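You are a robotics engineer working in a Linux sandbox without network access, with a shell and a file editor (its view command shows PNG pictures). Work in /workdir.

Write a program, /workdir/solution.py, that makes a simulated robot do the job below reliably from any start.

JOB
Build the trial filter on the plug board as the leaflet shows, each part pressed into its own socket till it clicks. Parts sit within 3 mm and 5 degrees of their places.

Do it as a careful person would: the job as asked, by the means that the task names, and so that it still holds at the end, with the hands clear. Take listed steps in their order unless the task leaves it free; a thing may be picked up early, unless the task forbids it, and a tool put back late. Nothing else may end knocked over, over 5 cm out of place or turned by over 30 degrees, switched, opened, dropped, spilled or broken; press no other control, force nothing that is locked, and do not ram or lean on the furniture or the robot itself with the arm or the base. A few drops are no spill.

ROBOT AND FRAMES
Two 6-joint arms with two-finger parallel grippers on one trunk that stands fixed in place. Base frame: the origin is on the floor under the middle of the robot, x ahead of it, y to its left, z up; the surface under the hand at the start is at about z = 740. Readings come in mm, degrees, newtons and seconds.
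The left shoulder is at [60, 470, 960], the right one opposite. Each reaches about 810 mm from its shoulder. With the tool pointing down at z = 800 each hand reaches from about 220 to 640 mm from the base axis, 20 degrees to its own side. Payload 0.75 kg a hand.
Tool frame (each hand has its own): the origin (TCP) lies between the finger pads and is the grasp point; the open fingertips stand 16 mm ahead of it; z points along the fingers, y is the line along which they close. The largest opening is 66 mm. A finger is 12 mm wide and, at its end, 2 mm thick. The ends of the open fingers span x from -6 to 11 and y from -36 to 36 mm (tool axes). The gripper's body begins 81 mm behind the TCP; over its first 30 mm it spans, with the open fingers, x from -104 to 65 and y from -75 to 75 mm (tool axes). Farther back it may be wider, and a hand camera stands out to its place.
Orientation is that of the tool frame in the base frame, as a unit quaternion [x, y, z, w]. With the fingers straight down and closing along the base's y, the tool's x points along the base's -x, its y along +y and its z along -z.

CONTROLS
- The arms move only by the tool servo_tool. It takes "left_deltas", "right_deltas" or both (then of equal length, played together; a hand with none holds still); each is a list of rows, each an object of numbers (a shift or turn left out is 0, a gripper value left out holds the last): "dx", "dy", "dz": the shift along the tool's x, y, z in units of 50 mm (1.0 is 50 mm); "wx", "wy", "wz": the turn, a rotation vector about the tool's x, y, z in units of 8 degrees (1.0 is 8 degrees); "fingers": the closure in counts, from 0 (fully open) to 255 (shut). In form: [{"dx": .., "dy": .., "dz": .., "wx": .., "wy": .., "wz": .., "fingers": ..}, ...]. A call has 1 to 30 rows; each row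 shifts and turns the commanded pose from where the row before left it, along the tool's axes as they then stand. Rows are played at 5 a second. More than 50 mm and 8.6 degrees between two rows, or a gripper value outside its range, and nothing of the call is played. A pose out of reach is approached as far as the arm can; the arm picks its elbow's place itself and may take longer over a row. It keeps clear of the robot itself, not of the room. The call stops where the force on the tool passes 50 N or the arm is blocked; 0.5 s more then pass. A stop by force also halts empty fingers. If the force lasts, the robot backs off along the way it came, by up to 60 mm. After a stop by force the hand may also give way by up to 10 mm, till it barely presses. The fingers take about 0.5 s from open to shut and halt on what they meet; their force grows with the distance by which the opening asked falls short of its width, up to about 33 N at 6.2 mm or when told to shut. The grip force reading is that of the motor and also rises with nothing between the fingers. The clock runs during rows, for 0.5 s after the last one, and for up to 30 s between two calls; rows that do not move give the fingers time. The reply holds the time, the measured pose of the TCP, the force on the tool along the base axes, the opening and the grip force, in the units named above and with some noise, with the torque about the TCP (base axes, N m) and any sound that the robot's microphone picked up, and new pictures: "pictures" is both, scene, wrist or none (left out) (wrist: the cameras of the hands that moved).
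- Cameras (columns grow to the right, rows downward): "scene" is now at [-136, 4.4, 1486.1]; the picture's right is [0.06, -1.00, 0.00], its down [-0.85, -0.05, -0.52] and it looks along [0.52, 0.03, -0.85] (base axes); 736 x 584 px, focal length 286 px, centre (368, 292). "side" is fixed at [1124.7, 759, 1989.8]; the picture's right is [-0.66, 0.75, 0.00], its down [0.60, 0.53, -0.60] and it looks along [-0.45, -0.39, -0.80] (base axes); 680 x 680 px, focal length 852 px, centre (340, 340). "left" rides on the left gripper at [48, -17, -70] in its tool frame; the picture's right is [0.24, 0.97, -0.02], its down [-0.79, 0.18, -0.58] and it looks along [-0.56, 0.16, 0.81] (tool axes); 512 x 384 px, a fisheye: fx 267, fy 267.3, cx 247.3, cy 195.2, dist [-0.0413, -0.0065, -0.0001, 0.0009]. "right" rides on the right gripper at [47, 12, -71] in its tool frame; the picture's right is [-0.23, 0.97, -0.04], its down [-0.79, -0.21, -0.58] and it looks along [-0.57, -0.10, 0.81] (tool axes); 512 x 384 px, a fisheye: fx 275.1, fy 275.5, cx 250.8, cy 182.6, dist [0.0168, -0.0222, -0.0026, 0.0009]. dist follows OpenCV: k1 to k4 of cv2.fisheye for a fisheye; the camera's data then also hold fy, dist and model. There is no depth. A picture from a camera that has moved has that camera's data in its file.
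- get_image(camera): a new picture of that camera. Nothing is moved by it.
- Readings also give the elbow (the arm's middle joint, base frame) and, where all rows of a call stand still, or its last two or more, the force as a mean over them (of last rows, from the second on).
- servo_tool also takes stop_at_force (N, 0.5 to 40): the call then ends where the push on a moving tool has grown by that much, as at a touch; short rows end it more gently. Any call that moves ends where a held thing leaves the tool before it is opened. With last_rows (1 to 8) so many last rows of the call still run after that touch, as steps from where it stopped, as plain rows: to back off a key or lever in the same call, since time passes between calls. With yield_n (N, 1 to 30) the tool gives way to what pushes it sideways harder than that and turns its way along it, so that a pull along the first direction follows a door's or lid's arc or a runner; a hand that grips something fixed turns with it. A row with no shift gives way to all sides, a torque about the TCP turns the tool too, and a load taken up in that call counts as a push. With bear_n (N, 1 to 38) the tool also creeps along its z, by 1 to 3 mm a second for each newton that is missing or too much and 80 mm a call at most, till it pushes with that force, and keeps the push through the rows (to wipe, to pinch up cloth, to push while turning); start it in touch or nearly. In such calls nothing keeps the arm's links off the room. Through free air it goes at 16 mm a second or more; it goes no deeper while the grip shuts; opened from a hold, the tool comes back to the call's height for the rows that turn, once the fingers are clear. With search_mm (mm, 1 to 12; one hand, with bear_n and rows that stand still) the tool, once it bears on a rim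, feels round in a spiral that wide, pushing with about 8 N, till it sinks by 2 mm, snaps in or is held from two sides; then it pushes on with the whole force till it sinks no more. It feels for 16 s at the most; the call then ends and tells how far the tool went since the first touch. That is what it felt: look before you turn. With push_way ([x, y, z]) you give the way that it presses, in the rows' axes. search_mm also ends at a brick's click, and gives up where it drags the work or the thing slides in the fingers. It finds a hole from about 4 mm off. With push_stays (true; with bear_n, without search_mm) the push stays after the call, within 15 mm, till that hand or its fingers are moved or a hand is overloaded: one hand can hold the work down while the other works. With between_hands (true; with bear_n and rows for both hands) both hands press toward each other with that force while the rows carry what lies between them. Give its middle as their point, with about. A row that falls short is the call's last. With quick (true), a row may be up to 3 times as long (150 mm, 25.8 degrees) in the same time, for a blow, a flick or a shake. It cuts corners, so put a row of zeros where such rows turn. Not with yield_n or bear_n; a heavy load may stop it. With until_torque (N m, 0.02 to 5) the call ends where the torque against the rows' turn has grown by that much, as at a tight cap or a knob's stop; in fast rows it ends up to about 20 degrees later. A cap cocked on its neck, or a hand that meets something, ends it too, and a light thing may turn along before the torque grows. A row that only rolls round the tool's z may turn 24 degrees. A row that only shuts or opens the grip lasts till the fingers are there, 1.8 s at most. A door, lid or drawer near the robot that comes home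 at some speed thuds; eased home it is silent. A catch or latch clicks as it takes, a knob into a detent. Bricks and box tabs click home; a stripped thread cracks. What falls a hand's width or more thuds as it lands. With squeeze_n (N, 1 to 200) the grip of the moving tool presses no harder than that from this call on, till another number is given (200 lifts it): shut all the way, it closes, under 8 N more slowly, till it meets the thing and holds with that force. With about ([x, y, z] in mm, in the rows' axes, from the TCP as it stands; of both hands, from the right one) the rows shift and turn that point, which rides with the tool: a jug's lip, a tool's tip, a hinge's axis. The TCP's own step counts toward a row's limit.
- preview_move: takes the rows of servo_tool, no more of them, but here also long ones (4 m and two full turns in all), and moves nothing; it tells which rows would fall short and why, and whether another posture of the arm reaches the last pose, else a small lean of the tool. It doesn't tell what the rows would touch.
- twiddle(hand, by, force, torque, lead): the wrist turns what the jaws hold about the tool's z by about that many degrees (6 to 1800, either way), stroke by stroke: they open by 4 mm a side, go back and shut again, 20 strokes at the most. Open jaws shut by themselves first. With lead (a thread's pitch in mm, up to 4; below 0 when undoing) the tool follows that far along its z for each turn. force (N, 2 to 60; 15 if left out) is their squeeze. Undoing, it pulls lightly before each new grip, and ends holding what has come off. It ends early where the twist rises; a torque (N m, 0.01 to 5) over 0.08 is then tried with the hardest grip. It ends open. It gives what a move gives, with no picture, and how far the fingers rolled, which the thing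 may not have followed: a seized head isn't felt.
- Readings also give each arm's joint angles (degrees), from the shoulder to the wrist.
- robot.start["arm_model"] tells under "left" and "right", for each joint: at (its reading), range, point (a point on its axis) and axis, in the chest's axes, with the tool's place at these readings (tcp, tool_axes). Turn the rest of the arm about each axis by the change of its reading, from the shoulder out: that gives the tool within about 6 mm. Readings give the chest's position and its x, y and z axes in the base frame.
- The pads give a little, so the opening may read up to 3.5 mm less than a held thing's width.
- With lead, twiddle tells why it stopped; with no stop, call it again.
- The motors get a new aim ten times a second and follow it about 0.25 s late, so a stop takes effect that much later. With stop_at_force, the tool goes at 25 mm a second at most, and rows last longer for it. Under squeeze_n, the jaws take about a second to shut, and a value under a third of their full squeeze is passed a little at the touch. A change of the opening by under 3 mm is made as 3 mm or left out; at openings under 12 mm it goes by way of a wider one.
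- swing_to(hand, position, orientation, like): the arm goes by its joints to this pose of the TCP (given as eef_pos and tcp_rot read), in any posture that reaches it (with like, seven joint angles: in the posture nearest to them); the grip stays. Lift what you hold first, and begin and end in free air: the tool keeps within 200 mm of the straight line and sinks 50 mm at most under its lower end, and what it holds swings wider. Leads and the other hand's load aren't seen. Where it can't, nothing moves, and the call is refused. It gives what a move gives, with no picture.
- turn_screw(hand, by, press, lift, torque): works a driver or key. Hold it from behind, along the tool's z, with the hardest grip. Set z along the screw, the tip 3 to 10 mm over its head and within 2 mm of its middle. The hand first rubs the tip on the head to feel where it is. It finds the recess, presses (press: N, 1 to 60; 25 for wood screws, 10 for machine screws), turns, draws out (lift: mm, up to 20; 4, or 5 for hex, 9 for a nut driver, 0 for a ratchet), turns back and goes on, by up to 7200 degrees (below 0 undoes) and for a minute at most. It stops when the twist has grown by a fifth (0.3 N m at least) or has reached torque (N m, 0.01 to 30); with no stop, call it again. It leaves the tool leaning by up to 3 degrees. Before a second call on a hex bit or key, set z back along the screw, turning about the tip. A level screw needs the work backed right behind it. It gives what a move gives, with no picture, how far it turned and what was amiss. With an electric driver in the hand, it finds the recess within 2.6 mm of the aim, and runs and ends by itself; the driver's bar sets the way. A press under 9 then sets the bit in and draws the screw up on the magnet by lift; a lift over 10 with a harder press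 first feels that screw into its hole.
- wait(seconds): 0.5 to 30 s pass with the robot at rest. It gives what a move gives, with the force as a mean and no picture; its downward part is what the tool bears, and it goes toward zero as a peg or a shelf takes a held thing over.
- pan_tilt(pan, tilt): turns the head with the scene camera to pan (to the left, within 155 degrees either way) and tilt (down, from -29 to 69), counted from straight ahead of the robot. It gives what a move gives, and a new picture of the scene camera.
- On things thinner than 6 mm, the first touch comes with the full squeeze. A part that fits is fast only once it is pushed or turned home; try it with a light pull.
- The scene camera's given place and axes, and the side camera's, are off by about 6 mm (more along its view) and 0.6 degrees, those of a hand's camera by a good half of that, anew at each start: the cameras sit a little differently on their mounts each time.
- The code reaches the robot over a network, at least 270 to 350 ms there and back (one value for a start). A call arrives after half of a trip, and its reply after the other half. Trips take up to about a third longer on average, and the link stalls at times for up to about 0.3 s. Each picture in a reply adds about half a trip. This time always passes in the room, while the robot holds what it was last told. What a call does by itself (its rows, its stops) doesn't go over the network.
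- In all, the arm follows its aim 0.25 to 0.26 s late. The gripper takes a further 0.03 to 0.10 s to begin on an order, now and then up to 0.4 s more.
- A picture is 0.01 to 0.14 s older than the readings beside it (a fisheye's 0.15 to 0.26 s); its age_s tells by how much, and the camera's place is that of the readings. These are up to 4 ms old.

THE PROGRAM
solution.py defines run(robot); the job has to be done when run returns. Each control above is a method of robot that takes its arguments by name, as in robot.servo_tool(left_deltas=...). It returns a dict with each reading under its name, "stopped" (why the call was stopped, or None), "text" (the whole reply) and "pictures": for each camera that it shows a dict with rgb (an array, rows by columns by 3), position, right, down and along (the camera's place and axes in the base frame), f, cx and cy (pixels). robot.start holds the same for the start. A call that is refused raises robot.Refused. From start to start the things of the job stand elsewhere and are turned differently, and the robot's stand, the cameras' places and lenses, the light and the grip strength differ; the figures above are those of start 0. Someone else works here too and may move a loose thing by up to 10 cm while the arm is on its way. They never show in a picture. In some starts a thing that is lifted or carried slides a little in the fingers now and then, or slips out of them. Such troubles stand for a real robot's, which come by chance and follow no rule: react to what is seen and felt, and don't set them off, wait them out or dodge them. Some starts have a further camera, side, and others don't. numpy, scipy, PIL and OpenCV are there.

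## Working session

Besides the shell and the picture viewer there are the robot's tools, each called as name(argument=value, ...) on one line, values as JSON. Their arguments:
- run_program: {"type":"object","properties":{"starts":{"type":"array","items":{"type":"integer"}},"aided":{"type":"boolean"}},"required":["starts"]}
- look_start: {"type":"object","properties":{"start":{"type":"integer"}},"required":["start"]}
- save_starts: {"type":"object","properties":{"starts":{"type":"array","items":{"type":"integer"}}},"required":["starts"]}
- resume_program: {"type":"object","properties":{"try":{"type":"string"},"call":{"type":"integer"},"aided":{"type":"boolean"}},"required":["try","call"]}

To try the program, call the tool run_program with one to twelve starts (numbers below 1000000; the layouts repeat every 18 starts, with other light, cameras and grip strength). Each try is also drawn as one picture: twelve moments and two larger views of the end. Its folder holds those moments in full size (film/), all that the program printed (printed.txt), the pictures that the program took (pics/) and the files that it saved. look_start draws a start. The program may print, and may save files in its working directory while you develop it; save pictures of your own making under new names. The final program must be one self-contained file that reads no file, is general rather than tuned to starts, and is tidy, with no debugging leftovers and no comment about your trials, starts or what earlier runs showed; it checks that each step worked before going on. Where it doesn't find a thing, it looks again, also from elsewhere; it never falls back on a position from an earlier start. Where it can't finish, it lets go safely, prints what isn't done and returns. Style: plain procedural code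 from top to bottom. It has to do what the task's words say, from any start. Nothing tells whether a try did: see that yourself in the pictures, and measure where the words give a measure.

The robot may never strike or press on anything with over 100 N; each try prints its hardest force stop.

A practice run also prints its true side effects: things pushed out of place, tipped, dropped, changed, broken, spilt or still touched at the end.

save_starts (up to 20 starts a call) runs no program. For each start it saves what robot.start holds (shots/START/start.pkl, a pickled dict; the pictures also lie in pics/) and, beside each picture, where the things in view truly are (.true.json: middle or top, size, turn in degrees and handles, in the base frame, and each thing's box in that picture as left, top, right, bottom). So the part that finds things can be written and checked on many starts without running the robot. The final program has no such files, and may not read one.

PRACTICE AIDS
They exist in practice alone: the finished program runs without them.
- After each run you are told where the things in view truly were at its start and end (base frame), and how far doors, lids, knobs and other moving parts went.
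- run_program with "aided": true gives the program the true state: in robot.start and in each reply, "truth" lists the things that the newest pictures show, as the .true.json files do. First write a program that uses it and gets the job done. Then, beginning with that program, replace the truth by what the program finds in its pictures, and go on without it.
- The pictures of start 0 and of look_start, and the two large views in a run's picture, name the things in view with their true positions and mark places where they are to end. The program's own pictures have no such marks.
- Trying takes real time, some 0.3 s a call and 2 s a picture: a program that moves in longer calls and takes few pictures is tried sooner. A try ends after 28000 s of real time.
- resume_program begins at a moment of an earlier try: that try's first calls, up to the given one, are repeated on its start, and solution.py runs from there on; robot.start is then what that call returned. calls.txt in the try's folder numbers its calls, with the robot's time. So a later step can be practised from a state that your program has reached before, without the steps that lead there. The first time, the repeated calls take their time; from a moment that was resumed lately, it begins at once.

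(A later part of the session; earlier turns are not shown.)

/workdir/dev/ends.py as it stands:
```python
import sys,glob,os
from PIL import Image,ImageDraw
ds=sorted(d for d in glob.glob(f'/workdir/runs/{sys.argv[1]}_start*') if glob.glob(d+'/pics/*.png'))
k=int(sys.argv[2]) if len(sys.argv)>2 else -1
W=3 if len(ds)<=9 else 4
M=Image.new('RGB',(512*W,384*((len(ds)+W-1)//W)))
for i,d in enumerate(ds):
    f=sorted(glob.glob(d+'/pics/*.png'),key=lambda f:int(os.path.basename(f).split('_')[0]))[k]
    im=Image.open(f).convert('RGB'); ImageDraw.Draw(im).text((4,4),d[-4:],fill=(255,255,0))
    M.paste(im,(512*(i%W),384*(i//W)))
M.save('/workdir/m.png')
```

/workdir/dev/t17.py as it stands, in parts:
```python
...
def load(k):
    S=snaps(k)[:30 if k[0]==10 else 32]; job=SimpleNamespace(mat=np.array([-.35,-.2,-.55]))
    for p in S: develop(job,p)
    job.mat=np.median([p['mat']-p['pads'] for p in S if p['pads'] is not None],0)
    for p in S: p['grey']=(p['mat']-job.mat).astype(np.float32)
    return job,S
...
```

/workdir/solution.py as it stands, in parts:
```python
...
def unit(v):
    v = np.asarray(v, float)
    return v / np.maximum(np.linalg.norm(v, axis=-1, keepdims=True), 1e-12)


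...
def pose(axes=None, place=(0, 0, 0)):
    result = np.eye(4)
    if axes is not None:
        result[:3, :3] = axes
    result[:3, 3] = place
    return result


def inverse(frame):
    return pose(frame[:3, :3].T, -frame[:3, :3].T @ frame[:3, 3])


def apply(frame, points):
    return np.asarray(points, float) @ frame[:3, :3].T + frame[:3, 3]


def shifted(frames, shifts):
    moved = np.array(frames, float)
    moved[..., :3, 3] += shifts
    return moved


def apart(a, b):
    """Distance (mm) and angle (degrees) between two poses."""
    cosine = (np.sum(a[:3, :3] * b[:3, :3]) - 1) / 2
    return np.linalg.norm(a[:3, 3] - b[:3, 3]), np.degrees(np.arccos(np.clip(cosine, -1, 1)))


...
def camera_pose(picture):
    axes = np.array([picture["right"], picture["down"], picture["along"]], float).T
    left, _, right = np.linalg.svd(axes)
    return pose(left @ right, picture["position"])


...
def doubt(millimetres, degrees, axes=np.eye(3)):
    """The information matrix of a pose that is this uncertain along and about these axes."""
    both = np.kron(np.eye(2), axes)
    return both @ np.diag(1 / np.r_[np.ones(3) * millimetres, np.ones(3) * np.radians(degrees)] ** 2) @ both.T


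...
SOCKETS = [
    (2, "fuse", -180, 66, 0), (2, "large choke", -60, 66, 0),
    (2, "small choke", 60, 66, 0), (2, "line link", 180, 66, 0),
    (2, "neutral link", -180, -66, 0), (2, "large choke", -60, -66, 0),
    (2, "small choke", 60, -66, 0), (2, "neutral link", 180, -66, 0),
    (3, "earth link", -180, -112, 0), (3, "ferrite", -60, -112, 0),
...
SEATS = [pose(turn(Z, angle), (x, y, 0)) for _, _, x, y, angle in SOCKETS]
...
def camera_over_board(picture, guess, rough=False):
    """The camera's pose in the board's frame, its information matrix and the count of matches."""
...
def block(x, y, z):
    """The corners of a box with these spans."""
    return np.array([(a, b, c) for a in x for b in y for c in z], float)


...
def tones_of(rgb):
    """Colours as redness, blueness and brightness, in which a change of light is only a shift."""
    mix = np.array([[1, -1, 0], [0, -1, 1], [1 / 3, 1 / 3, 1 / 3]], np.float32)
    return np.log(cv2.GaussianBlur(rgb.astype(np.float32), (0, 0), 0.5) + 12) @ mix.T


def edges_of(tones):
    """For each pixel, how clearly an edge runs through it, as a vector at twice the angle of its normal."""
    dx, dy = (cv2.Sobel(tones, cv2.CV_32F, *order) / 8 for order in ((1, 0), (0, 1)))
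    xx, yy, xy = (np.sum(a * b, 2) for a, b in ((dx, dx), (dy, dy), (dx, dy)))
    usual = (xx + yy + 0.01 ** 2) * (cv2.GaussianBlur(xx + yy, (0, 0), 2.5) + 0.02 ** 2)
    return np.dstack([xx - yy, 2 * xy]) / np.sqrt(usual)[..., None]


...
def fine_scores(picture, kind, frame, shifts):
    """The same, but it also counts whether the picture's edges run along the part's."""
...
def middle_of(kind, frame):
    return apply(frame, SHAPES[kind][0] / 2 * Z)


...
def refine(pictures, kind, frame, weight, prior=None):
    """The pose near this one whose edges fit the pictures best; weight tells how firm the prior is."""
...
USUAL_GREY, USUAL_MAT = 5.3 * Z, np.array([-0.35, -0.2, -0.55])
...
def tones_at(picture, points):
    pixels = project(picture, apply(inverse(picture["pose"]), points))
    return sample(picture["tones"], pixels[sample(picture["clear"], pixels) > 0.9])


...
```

```bash
cd /workdir; cat > dev/ycaps.py <<'E'
import sys,glob,os,json,numpy as np
sys.path.insert(0,'/workdir')
from final_v3 import *
from PIL import Image
T={1020:((515,207,777),(507,-154)),1021:((529,157,775),(535,-203)),1022:((542,119,763),(561,-241)),1023:((553,249,773),(553,-112)),
1024:((495,280,773),(492,-80)),1025:((555,334,772),(559,-27)),1026:((515,328,771),(515,-32)),1027:((490,198,779),(528,-161)),
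1028:((491,160,781),(504,-201)),1029:((536,210,780),(529,-151))}
for s in map(int,sys.argv[1:]):
    f,l=T[s]; f=np.array(f,float); u=unit(np.array([*l,f[2]])-f)
    R=np.array([u,np.cross(Z,u),Z]).T
    board=pose(R,f-20*Z-R@(-180,66,0))
    fs=sorted(glob.glob(f'/workdir/runs/030_start{s}/pics/*t.png'),key=lambda f:int(os.path.basename(f).split('_')[0]))[-26:]
    P=[]
    for n in fs:
        p=json.load(open(n[:-3]+'json')); p['rgb']=np.array(Image.open(n).convert('RGB'))
        try: cam,known,c=camera_over_board(p,inverse(board)@camera_pose(p),rough=True)
        except Exception: continue
        if c<40: continue
        p['pose']=cam; p['tones']=tones_of(p['rgb']); p['edges']=edges_of(p['tones'])
        dark=ndimage.binary_opening(p['rgb'].max(2)<75,iterations=3)
        p['clear']=(~ndimage.binary_dilation(dark,iterations=2)).astype(np.float32)
        pads=tones_at(p,np.concatenate([apply(seat,block((-8,0,8),(-11,11),(0,))) for seat in SEATS]))
        if len(pads)<15: continue
        p['grey']=np.median(pads,0).astype(np.float32); p['mat']=p['grey']+USUAL_MAT
        P.append(p)
    out=[]
    for i in (14,15,16,17,18,19):
        k=SOCKETS[i][1]; S=SEATS[i]
        sh=block(np.arange(-3,3.1,1),np.arange(-3,3.1,1),np.arange(-3,10,0.5))
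        sc=[fine_scores(p,k,S,sh) for p in P]
        o=np.argsort([-x.max() for x in sc])[:4]
        m=np.mean([sc[j] for j in o],0); F=shifted(S,sh[m.argmax()])
        F=refine([P[j] for j in o],k,F,doubt(5,10))
        d=middle_of(k,F)-middle_of(k,S)
        out.append(f'{k[:4]} xy{np.hypot(*d[:2]):.1f} z{d[2]:+.1f} {apart(F,S)[1]:.0f}° s{m.max():.1f}')
    print(s,len(P),' | '.join(out),flush=True)
E
(python3 dev/ycaps.py 1020 1021 1022 1023 1024 > /tmp/a.txt 2>&1 & python3 dev/ycaps.py 1025 1026 1027 1028 1029 > /tmp/b.txt 2>&1; wait); tail -n 8 /tmp/a.txt /tmp/b.txt; python3 dev/ends.py 030 -2; cmp solution.py final_v3.py && cmp solution.py runs/030_start1020/solution.py && echo same
```

```text
==> /tmp/a.txt <==
1020 15 film xy0.2 z+0.3 5° s0.8 | film xy0.9 z+1.1 3° s0.7 | 4.7  xy0.2 z-1.4 1° s0.6 | 4.7  xy1.3 z+0.5 5° s0.6 | 1 nF xy0.9 z-0.6 5° s0.5 | 1 nF xy0.7 z-0.5 5° s0.6
1021 18 film xy1.1 z-0.6 3° s0.8 | film xy0.4 z+1.0 4° s0.8 | 4.7  xy0.4 z-1.0 3° s0.6 | 4.7  xy0.1 z-0.1 3° s0.7 | 1 nF xy0.9 z-0.2 3° s0.7 | 1 nF xy0.5 z+0.3 2° s0.7
1022 13 film xy0.7 z+0.8 3° s0.8 | film xy0.7 z+1.1 3° s0.7 | 4.7  xy2.0 z-1.4 7° s0.6 | 4.7  xy0.6 z-0.6 7° s0.6 | 1 nF xy0.3 z+0.1 3° s0.5 | 1 nF xy0.5 z+0.6 3° s0.6
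1023 15 film xy1.3 z-0.6 8° s0.8 | film xy1.7 z+0.6 8° s0.8 | 4.7  xy0.9 z-1.8 7° s0.6 | 4.7  xy0.8 z-1.7 7° s0.6 | 1 nF xy2.0 z-3.0 4° s0.7 | 1 nF xy1.0 z-0.3 7° s0.7
1024 12 film xy0.7 z-1.4 4° s0.7 | film xy0.7 z+0.7 8° s0.7 | 4.7  xy1.2 z-1.7 8° s0.4 | 4.7  xy2.6 z-2.3 4° s0.6 | 1 nF xy2.1 z-0.3 8° s0.5 | 1 nF xy0.8 z-0.7 6° s0.6

==> /tmp/b.txt <==
1025 13 film xy1.9 z-1.2 6° s0.8 | film xy1.5 z+5.0 9° s0.7 | 4.7  xy0.7 z-1.2 6° s0.7 | 4.7  xy0.5 z-0.9 4° s0.7 | 1 nF xy0.4 z-0.1 4° s0.6 | 1 nF xy0.2 z-0.1 3° s0.6
1026 13 film xy0.1 z+0.8 8° s0.7 | film xy0.5 z+1.4 8° s0.7 | 4.7  xy1.1 z-2.1 4° s0.6 | 4.7  xy1.1 z-2.2 5° s0.6 | 1 nF xy1.5 z-0.6 5° s0.5 | 1 nF xy0.1 z+0.7 5° s0.6
1027 16 film xy0.8 z+0.2 3° s0.7 | film xy1.3 z+2.6 3° s0.8 | 4.7  xy0.7 z-0.6 2° s0.6 | 4.7  xy0.4 z-0.9 0° s0.6 | 1 nF xy0.9 z-0.2 4° s0.7 | 1 nF xy0.2 z+0.2 3° s0.7
1028 17 film xy0.5 z+0.7 3° s0.8 | film xy0.7 z+0.5 4° s0.8 | 4.7  xy0.1 z-0.8 4° s0.7 | 4.7  xy0.9 z-0.6 3° s0.6 | 1 nF xy1.0 z-0.7 6° s0.6 | 1 nF xy0.4 z-0.1 5° s0.7
1029 12 film xy0.7 z-0.5 4° s0.8 | film xy0.8 z+2.1 3° s0.7 | 4.7  xy0.5 z-1.7 5° s0.6 | 4.7  xy1.3 z-0.5 7° s0.6 | 1 nF xy0.2 z+0.1 2° s0.6 | 1 nF xy0.1 z-0.3 2° s0.6
same
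```

View /workdir/m.png

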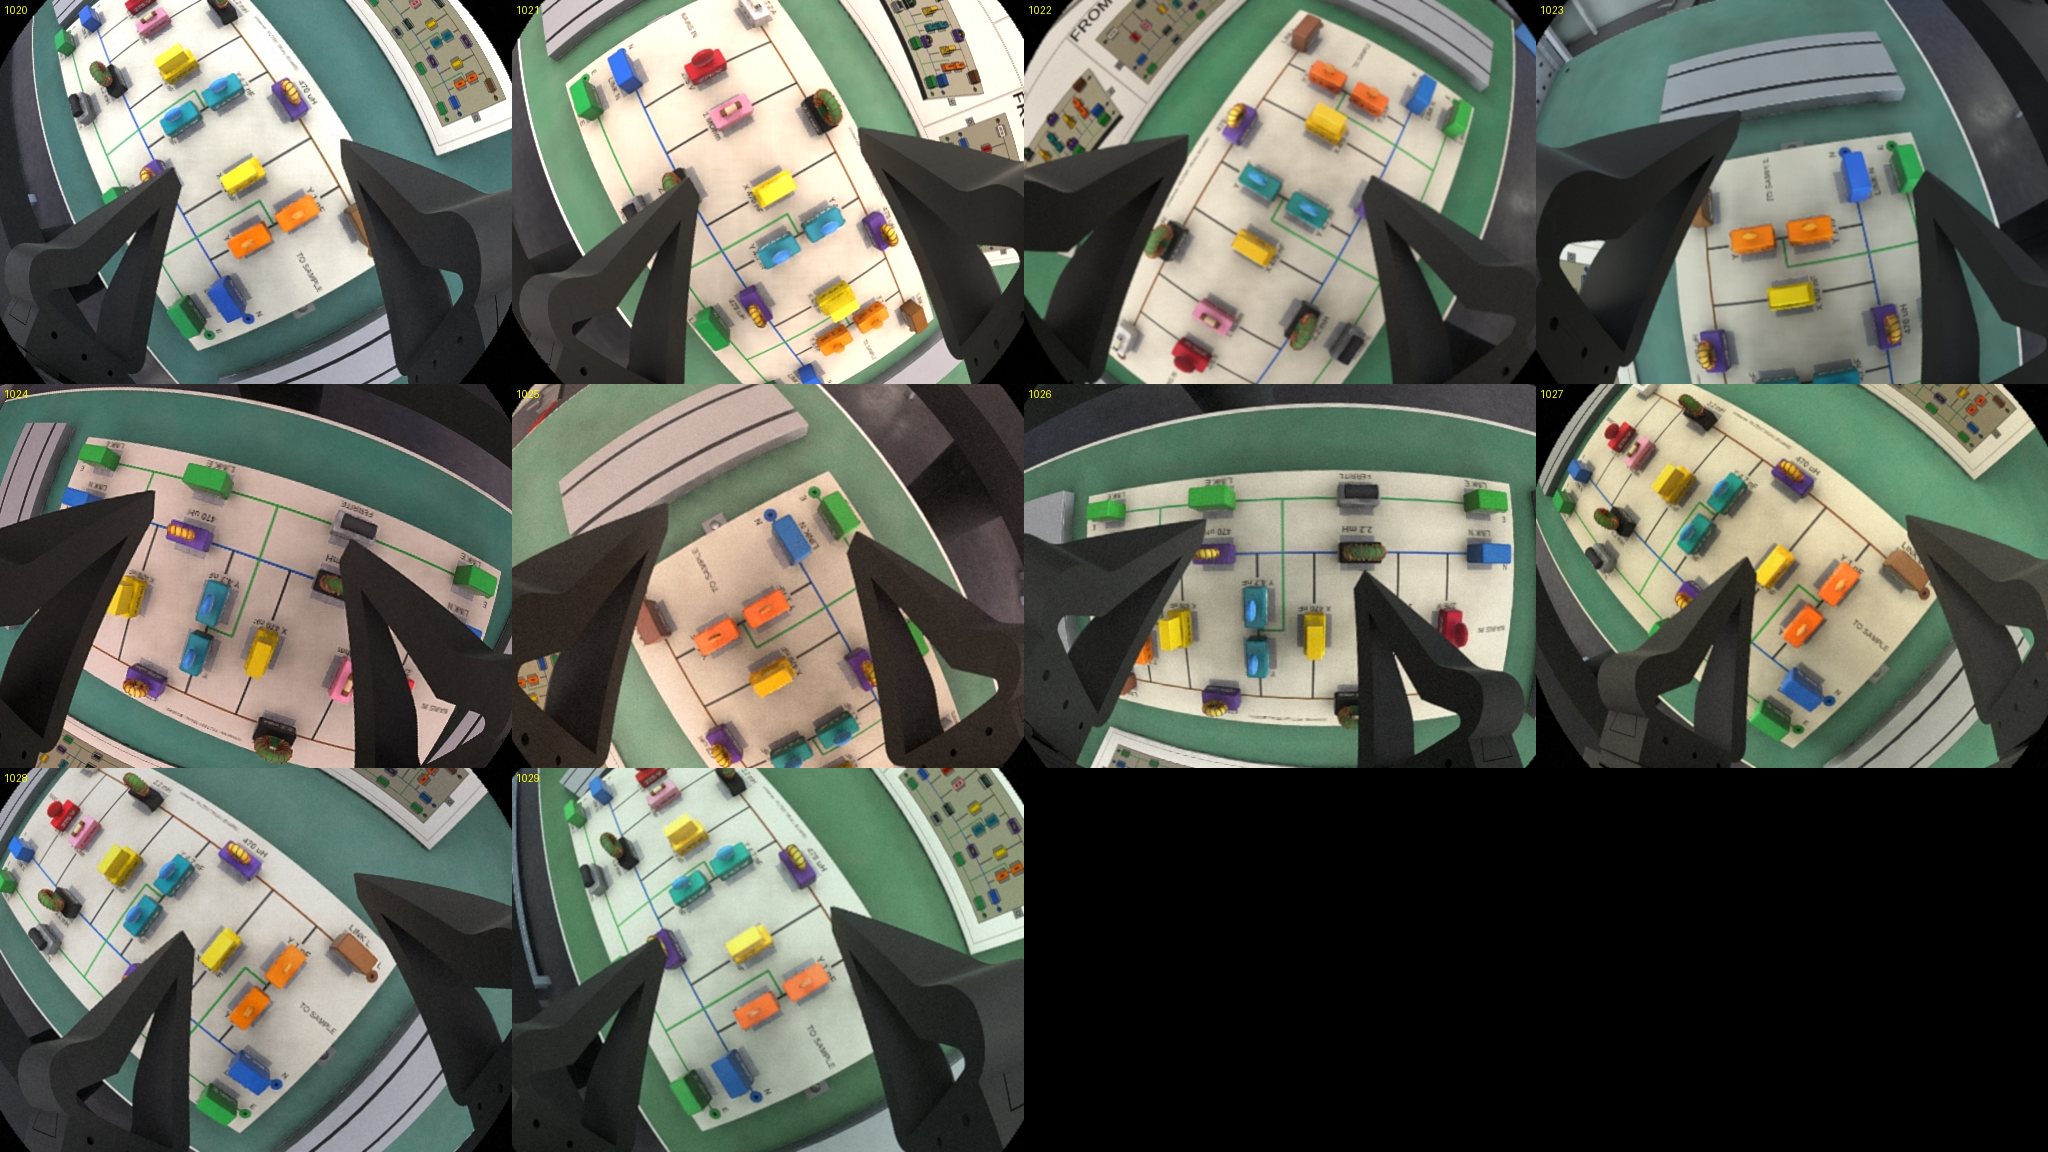

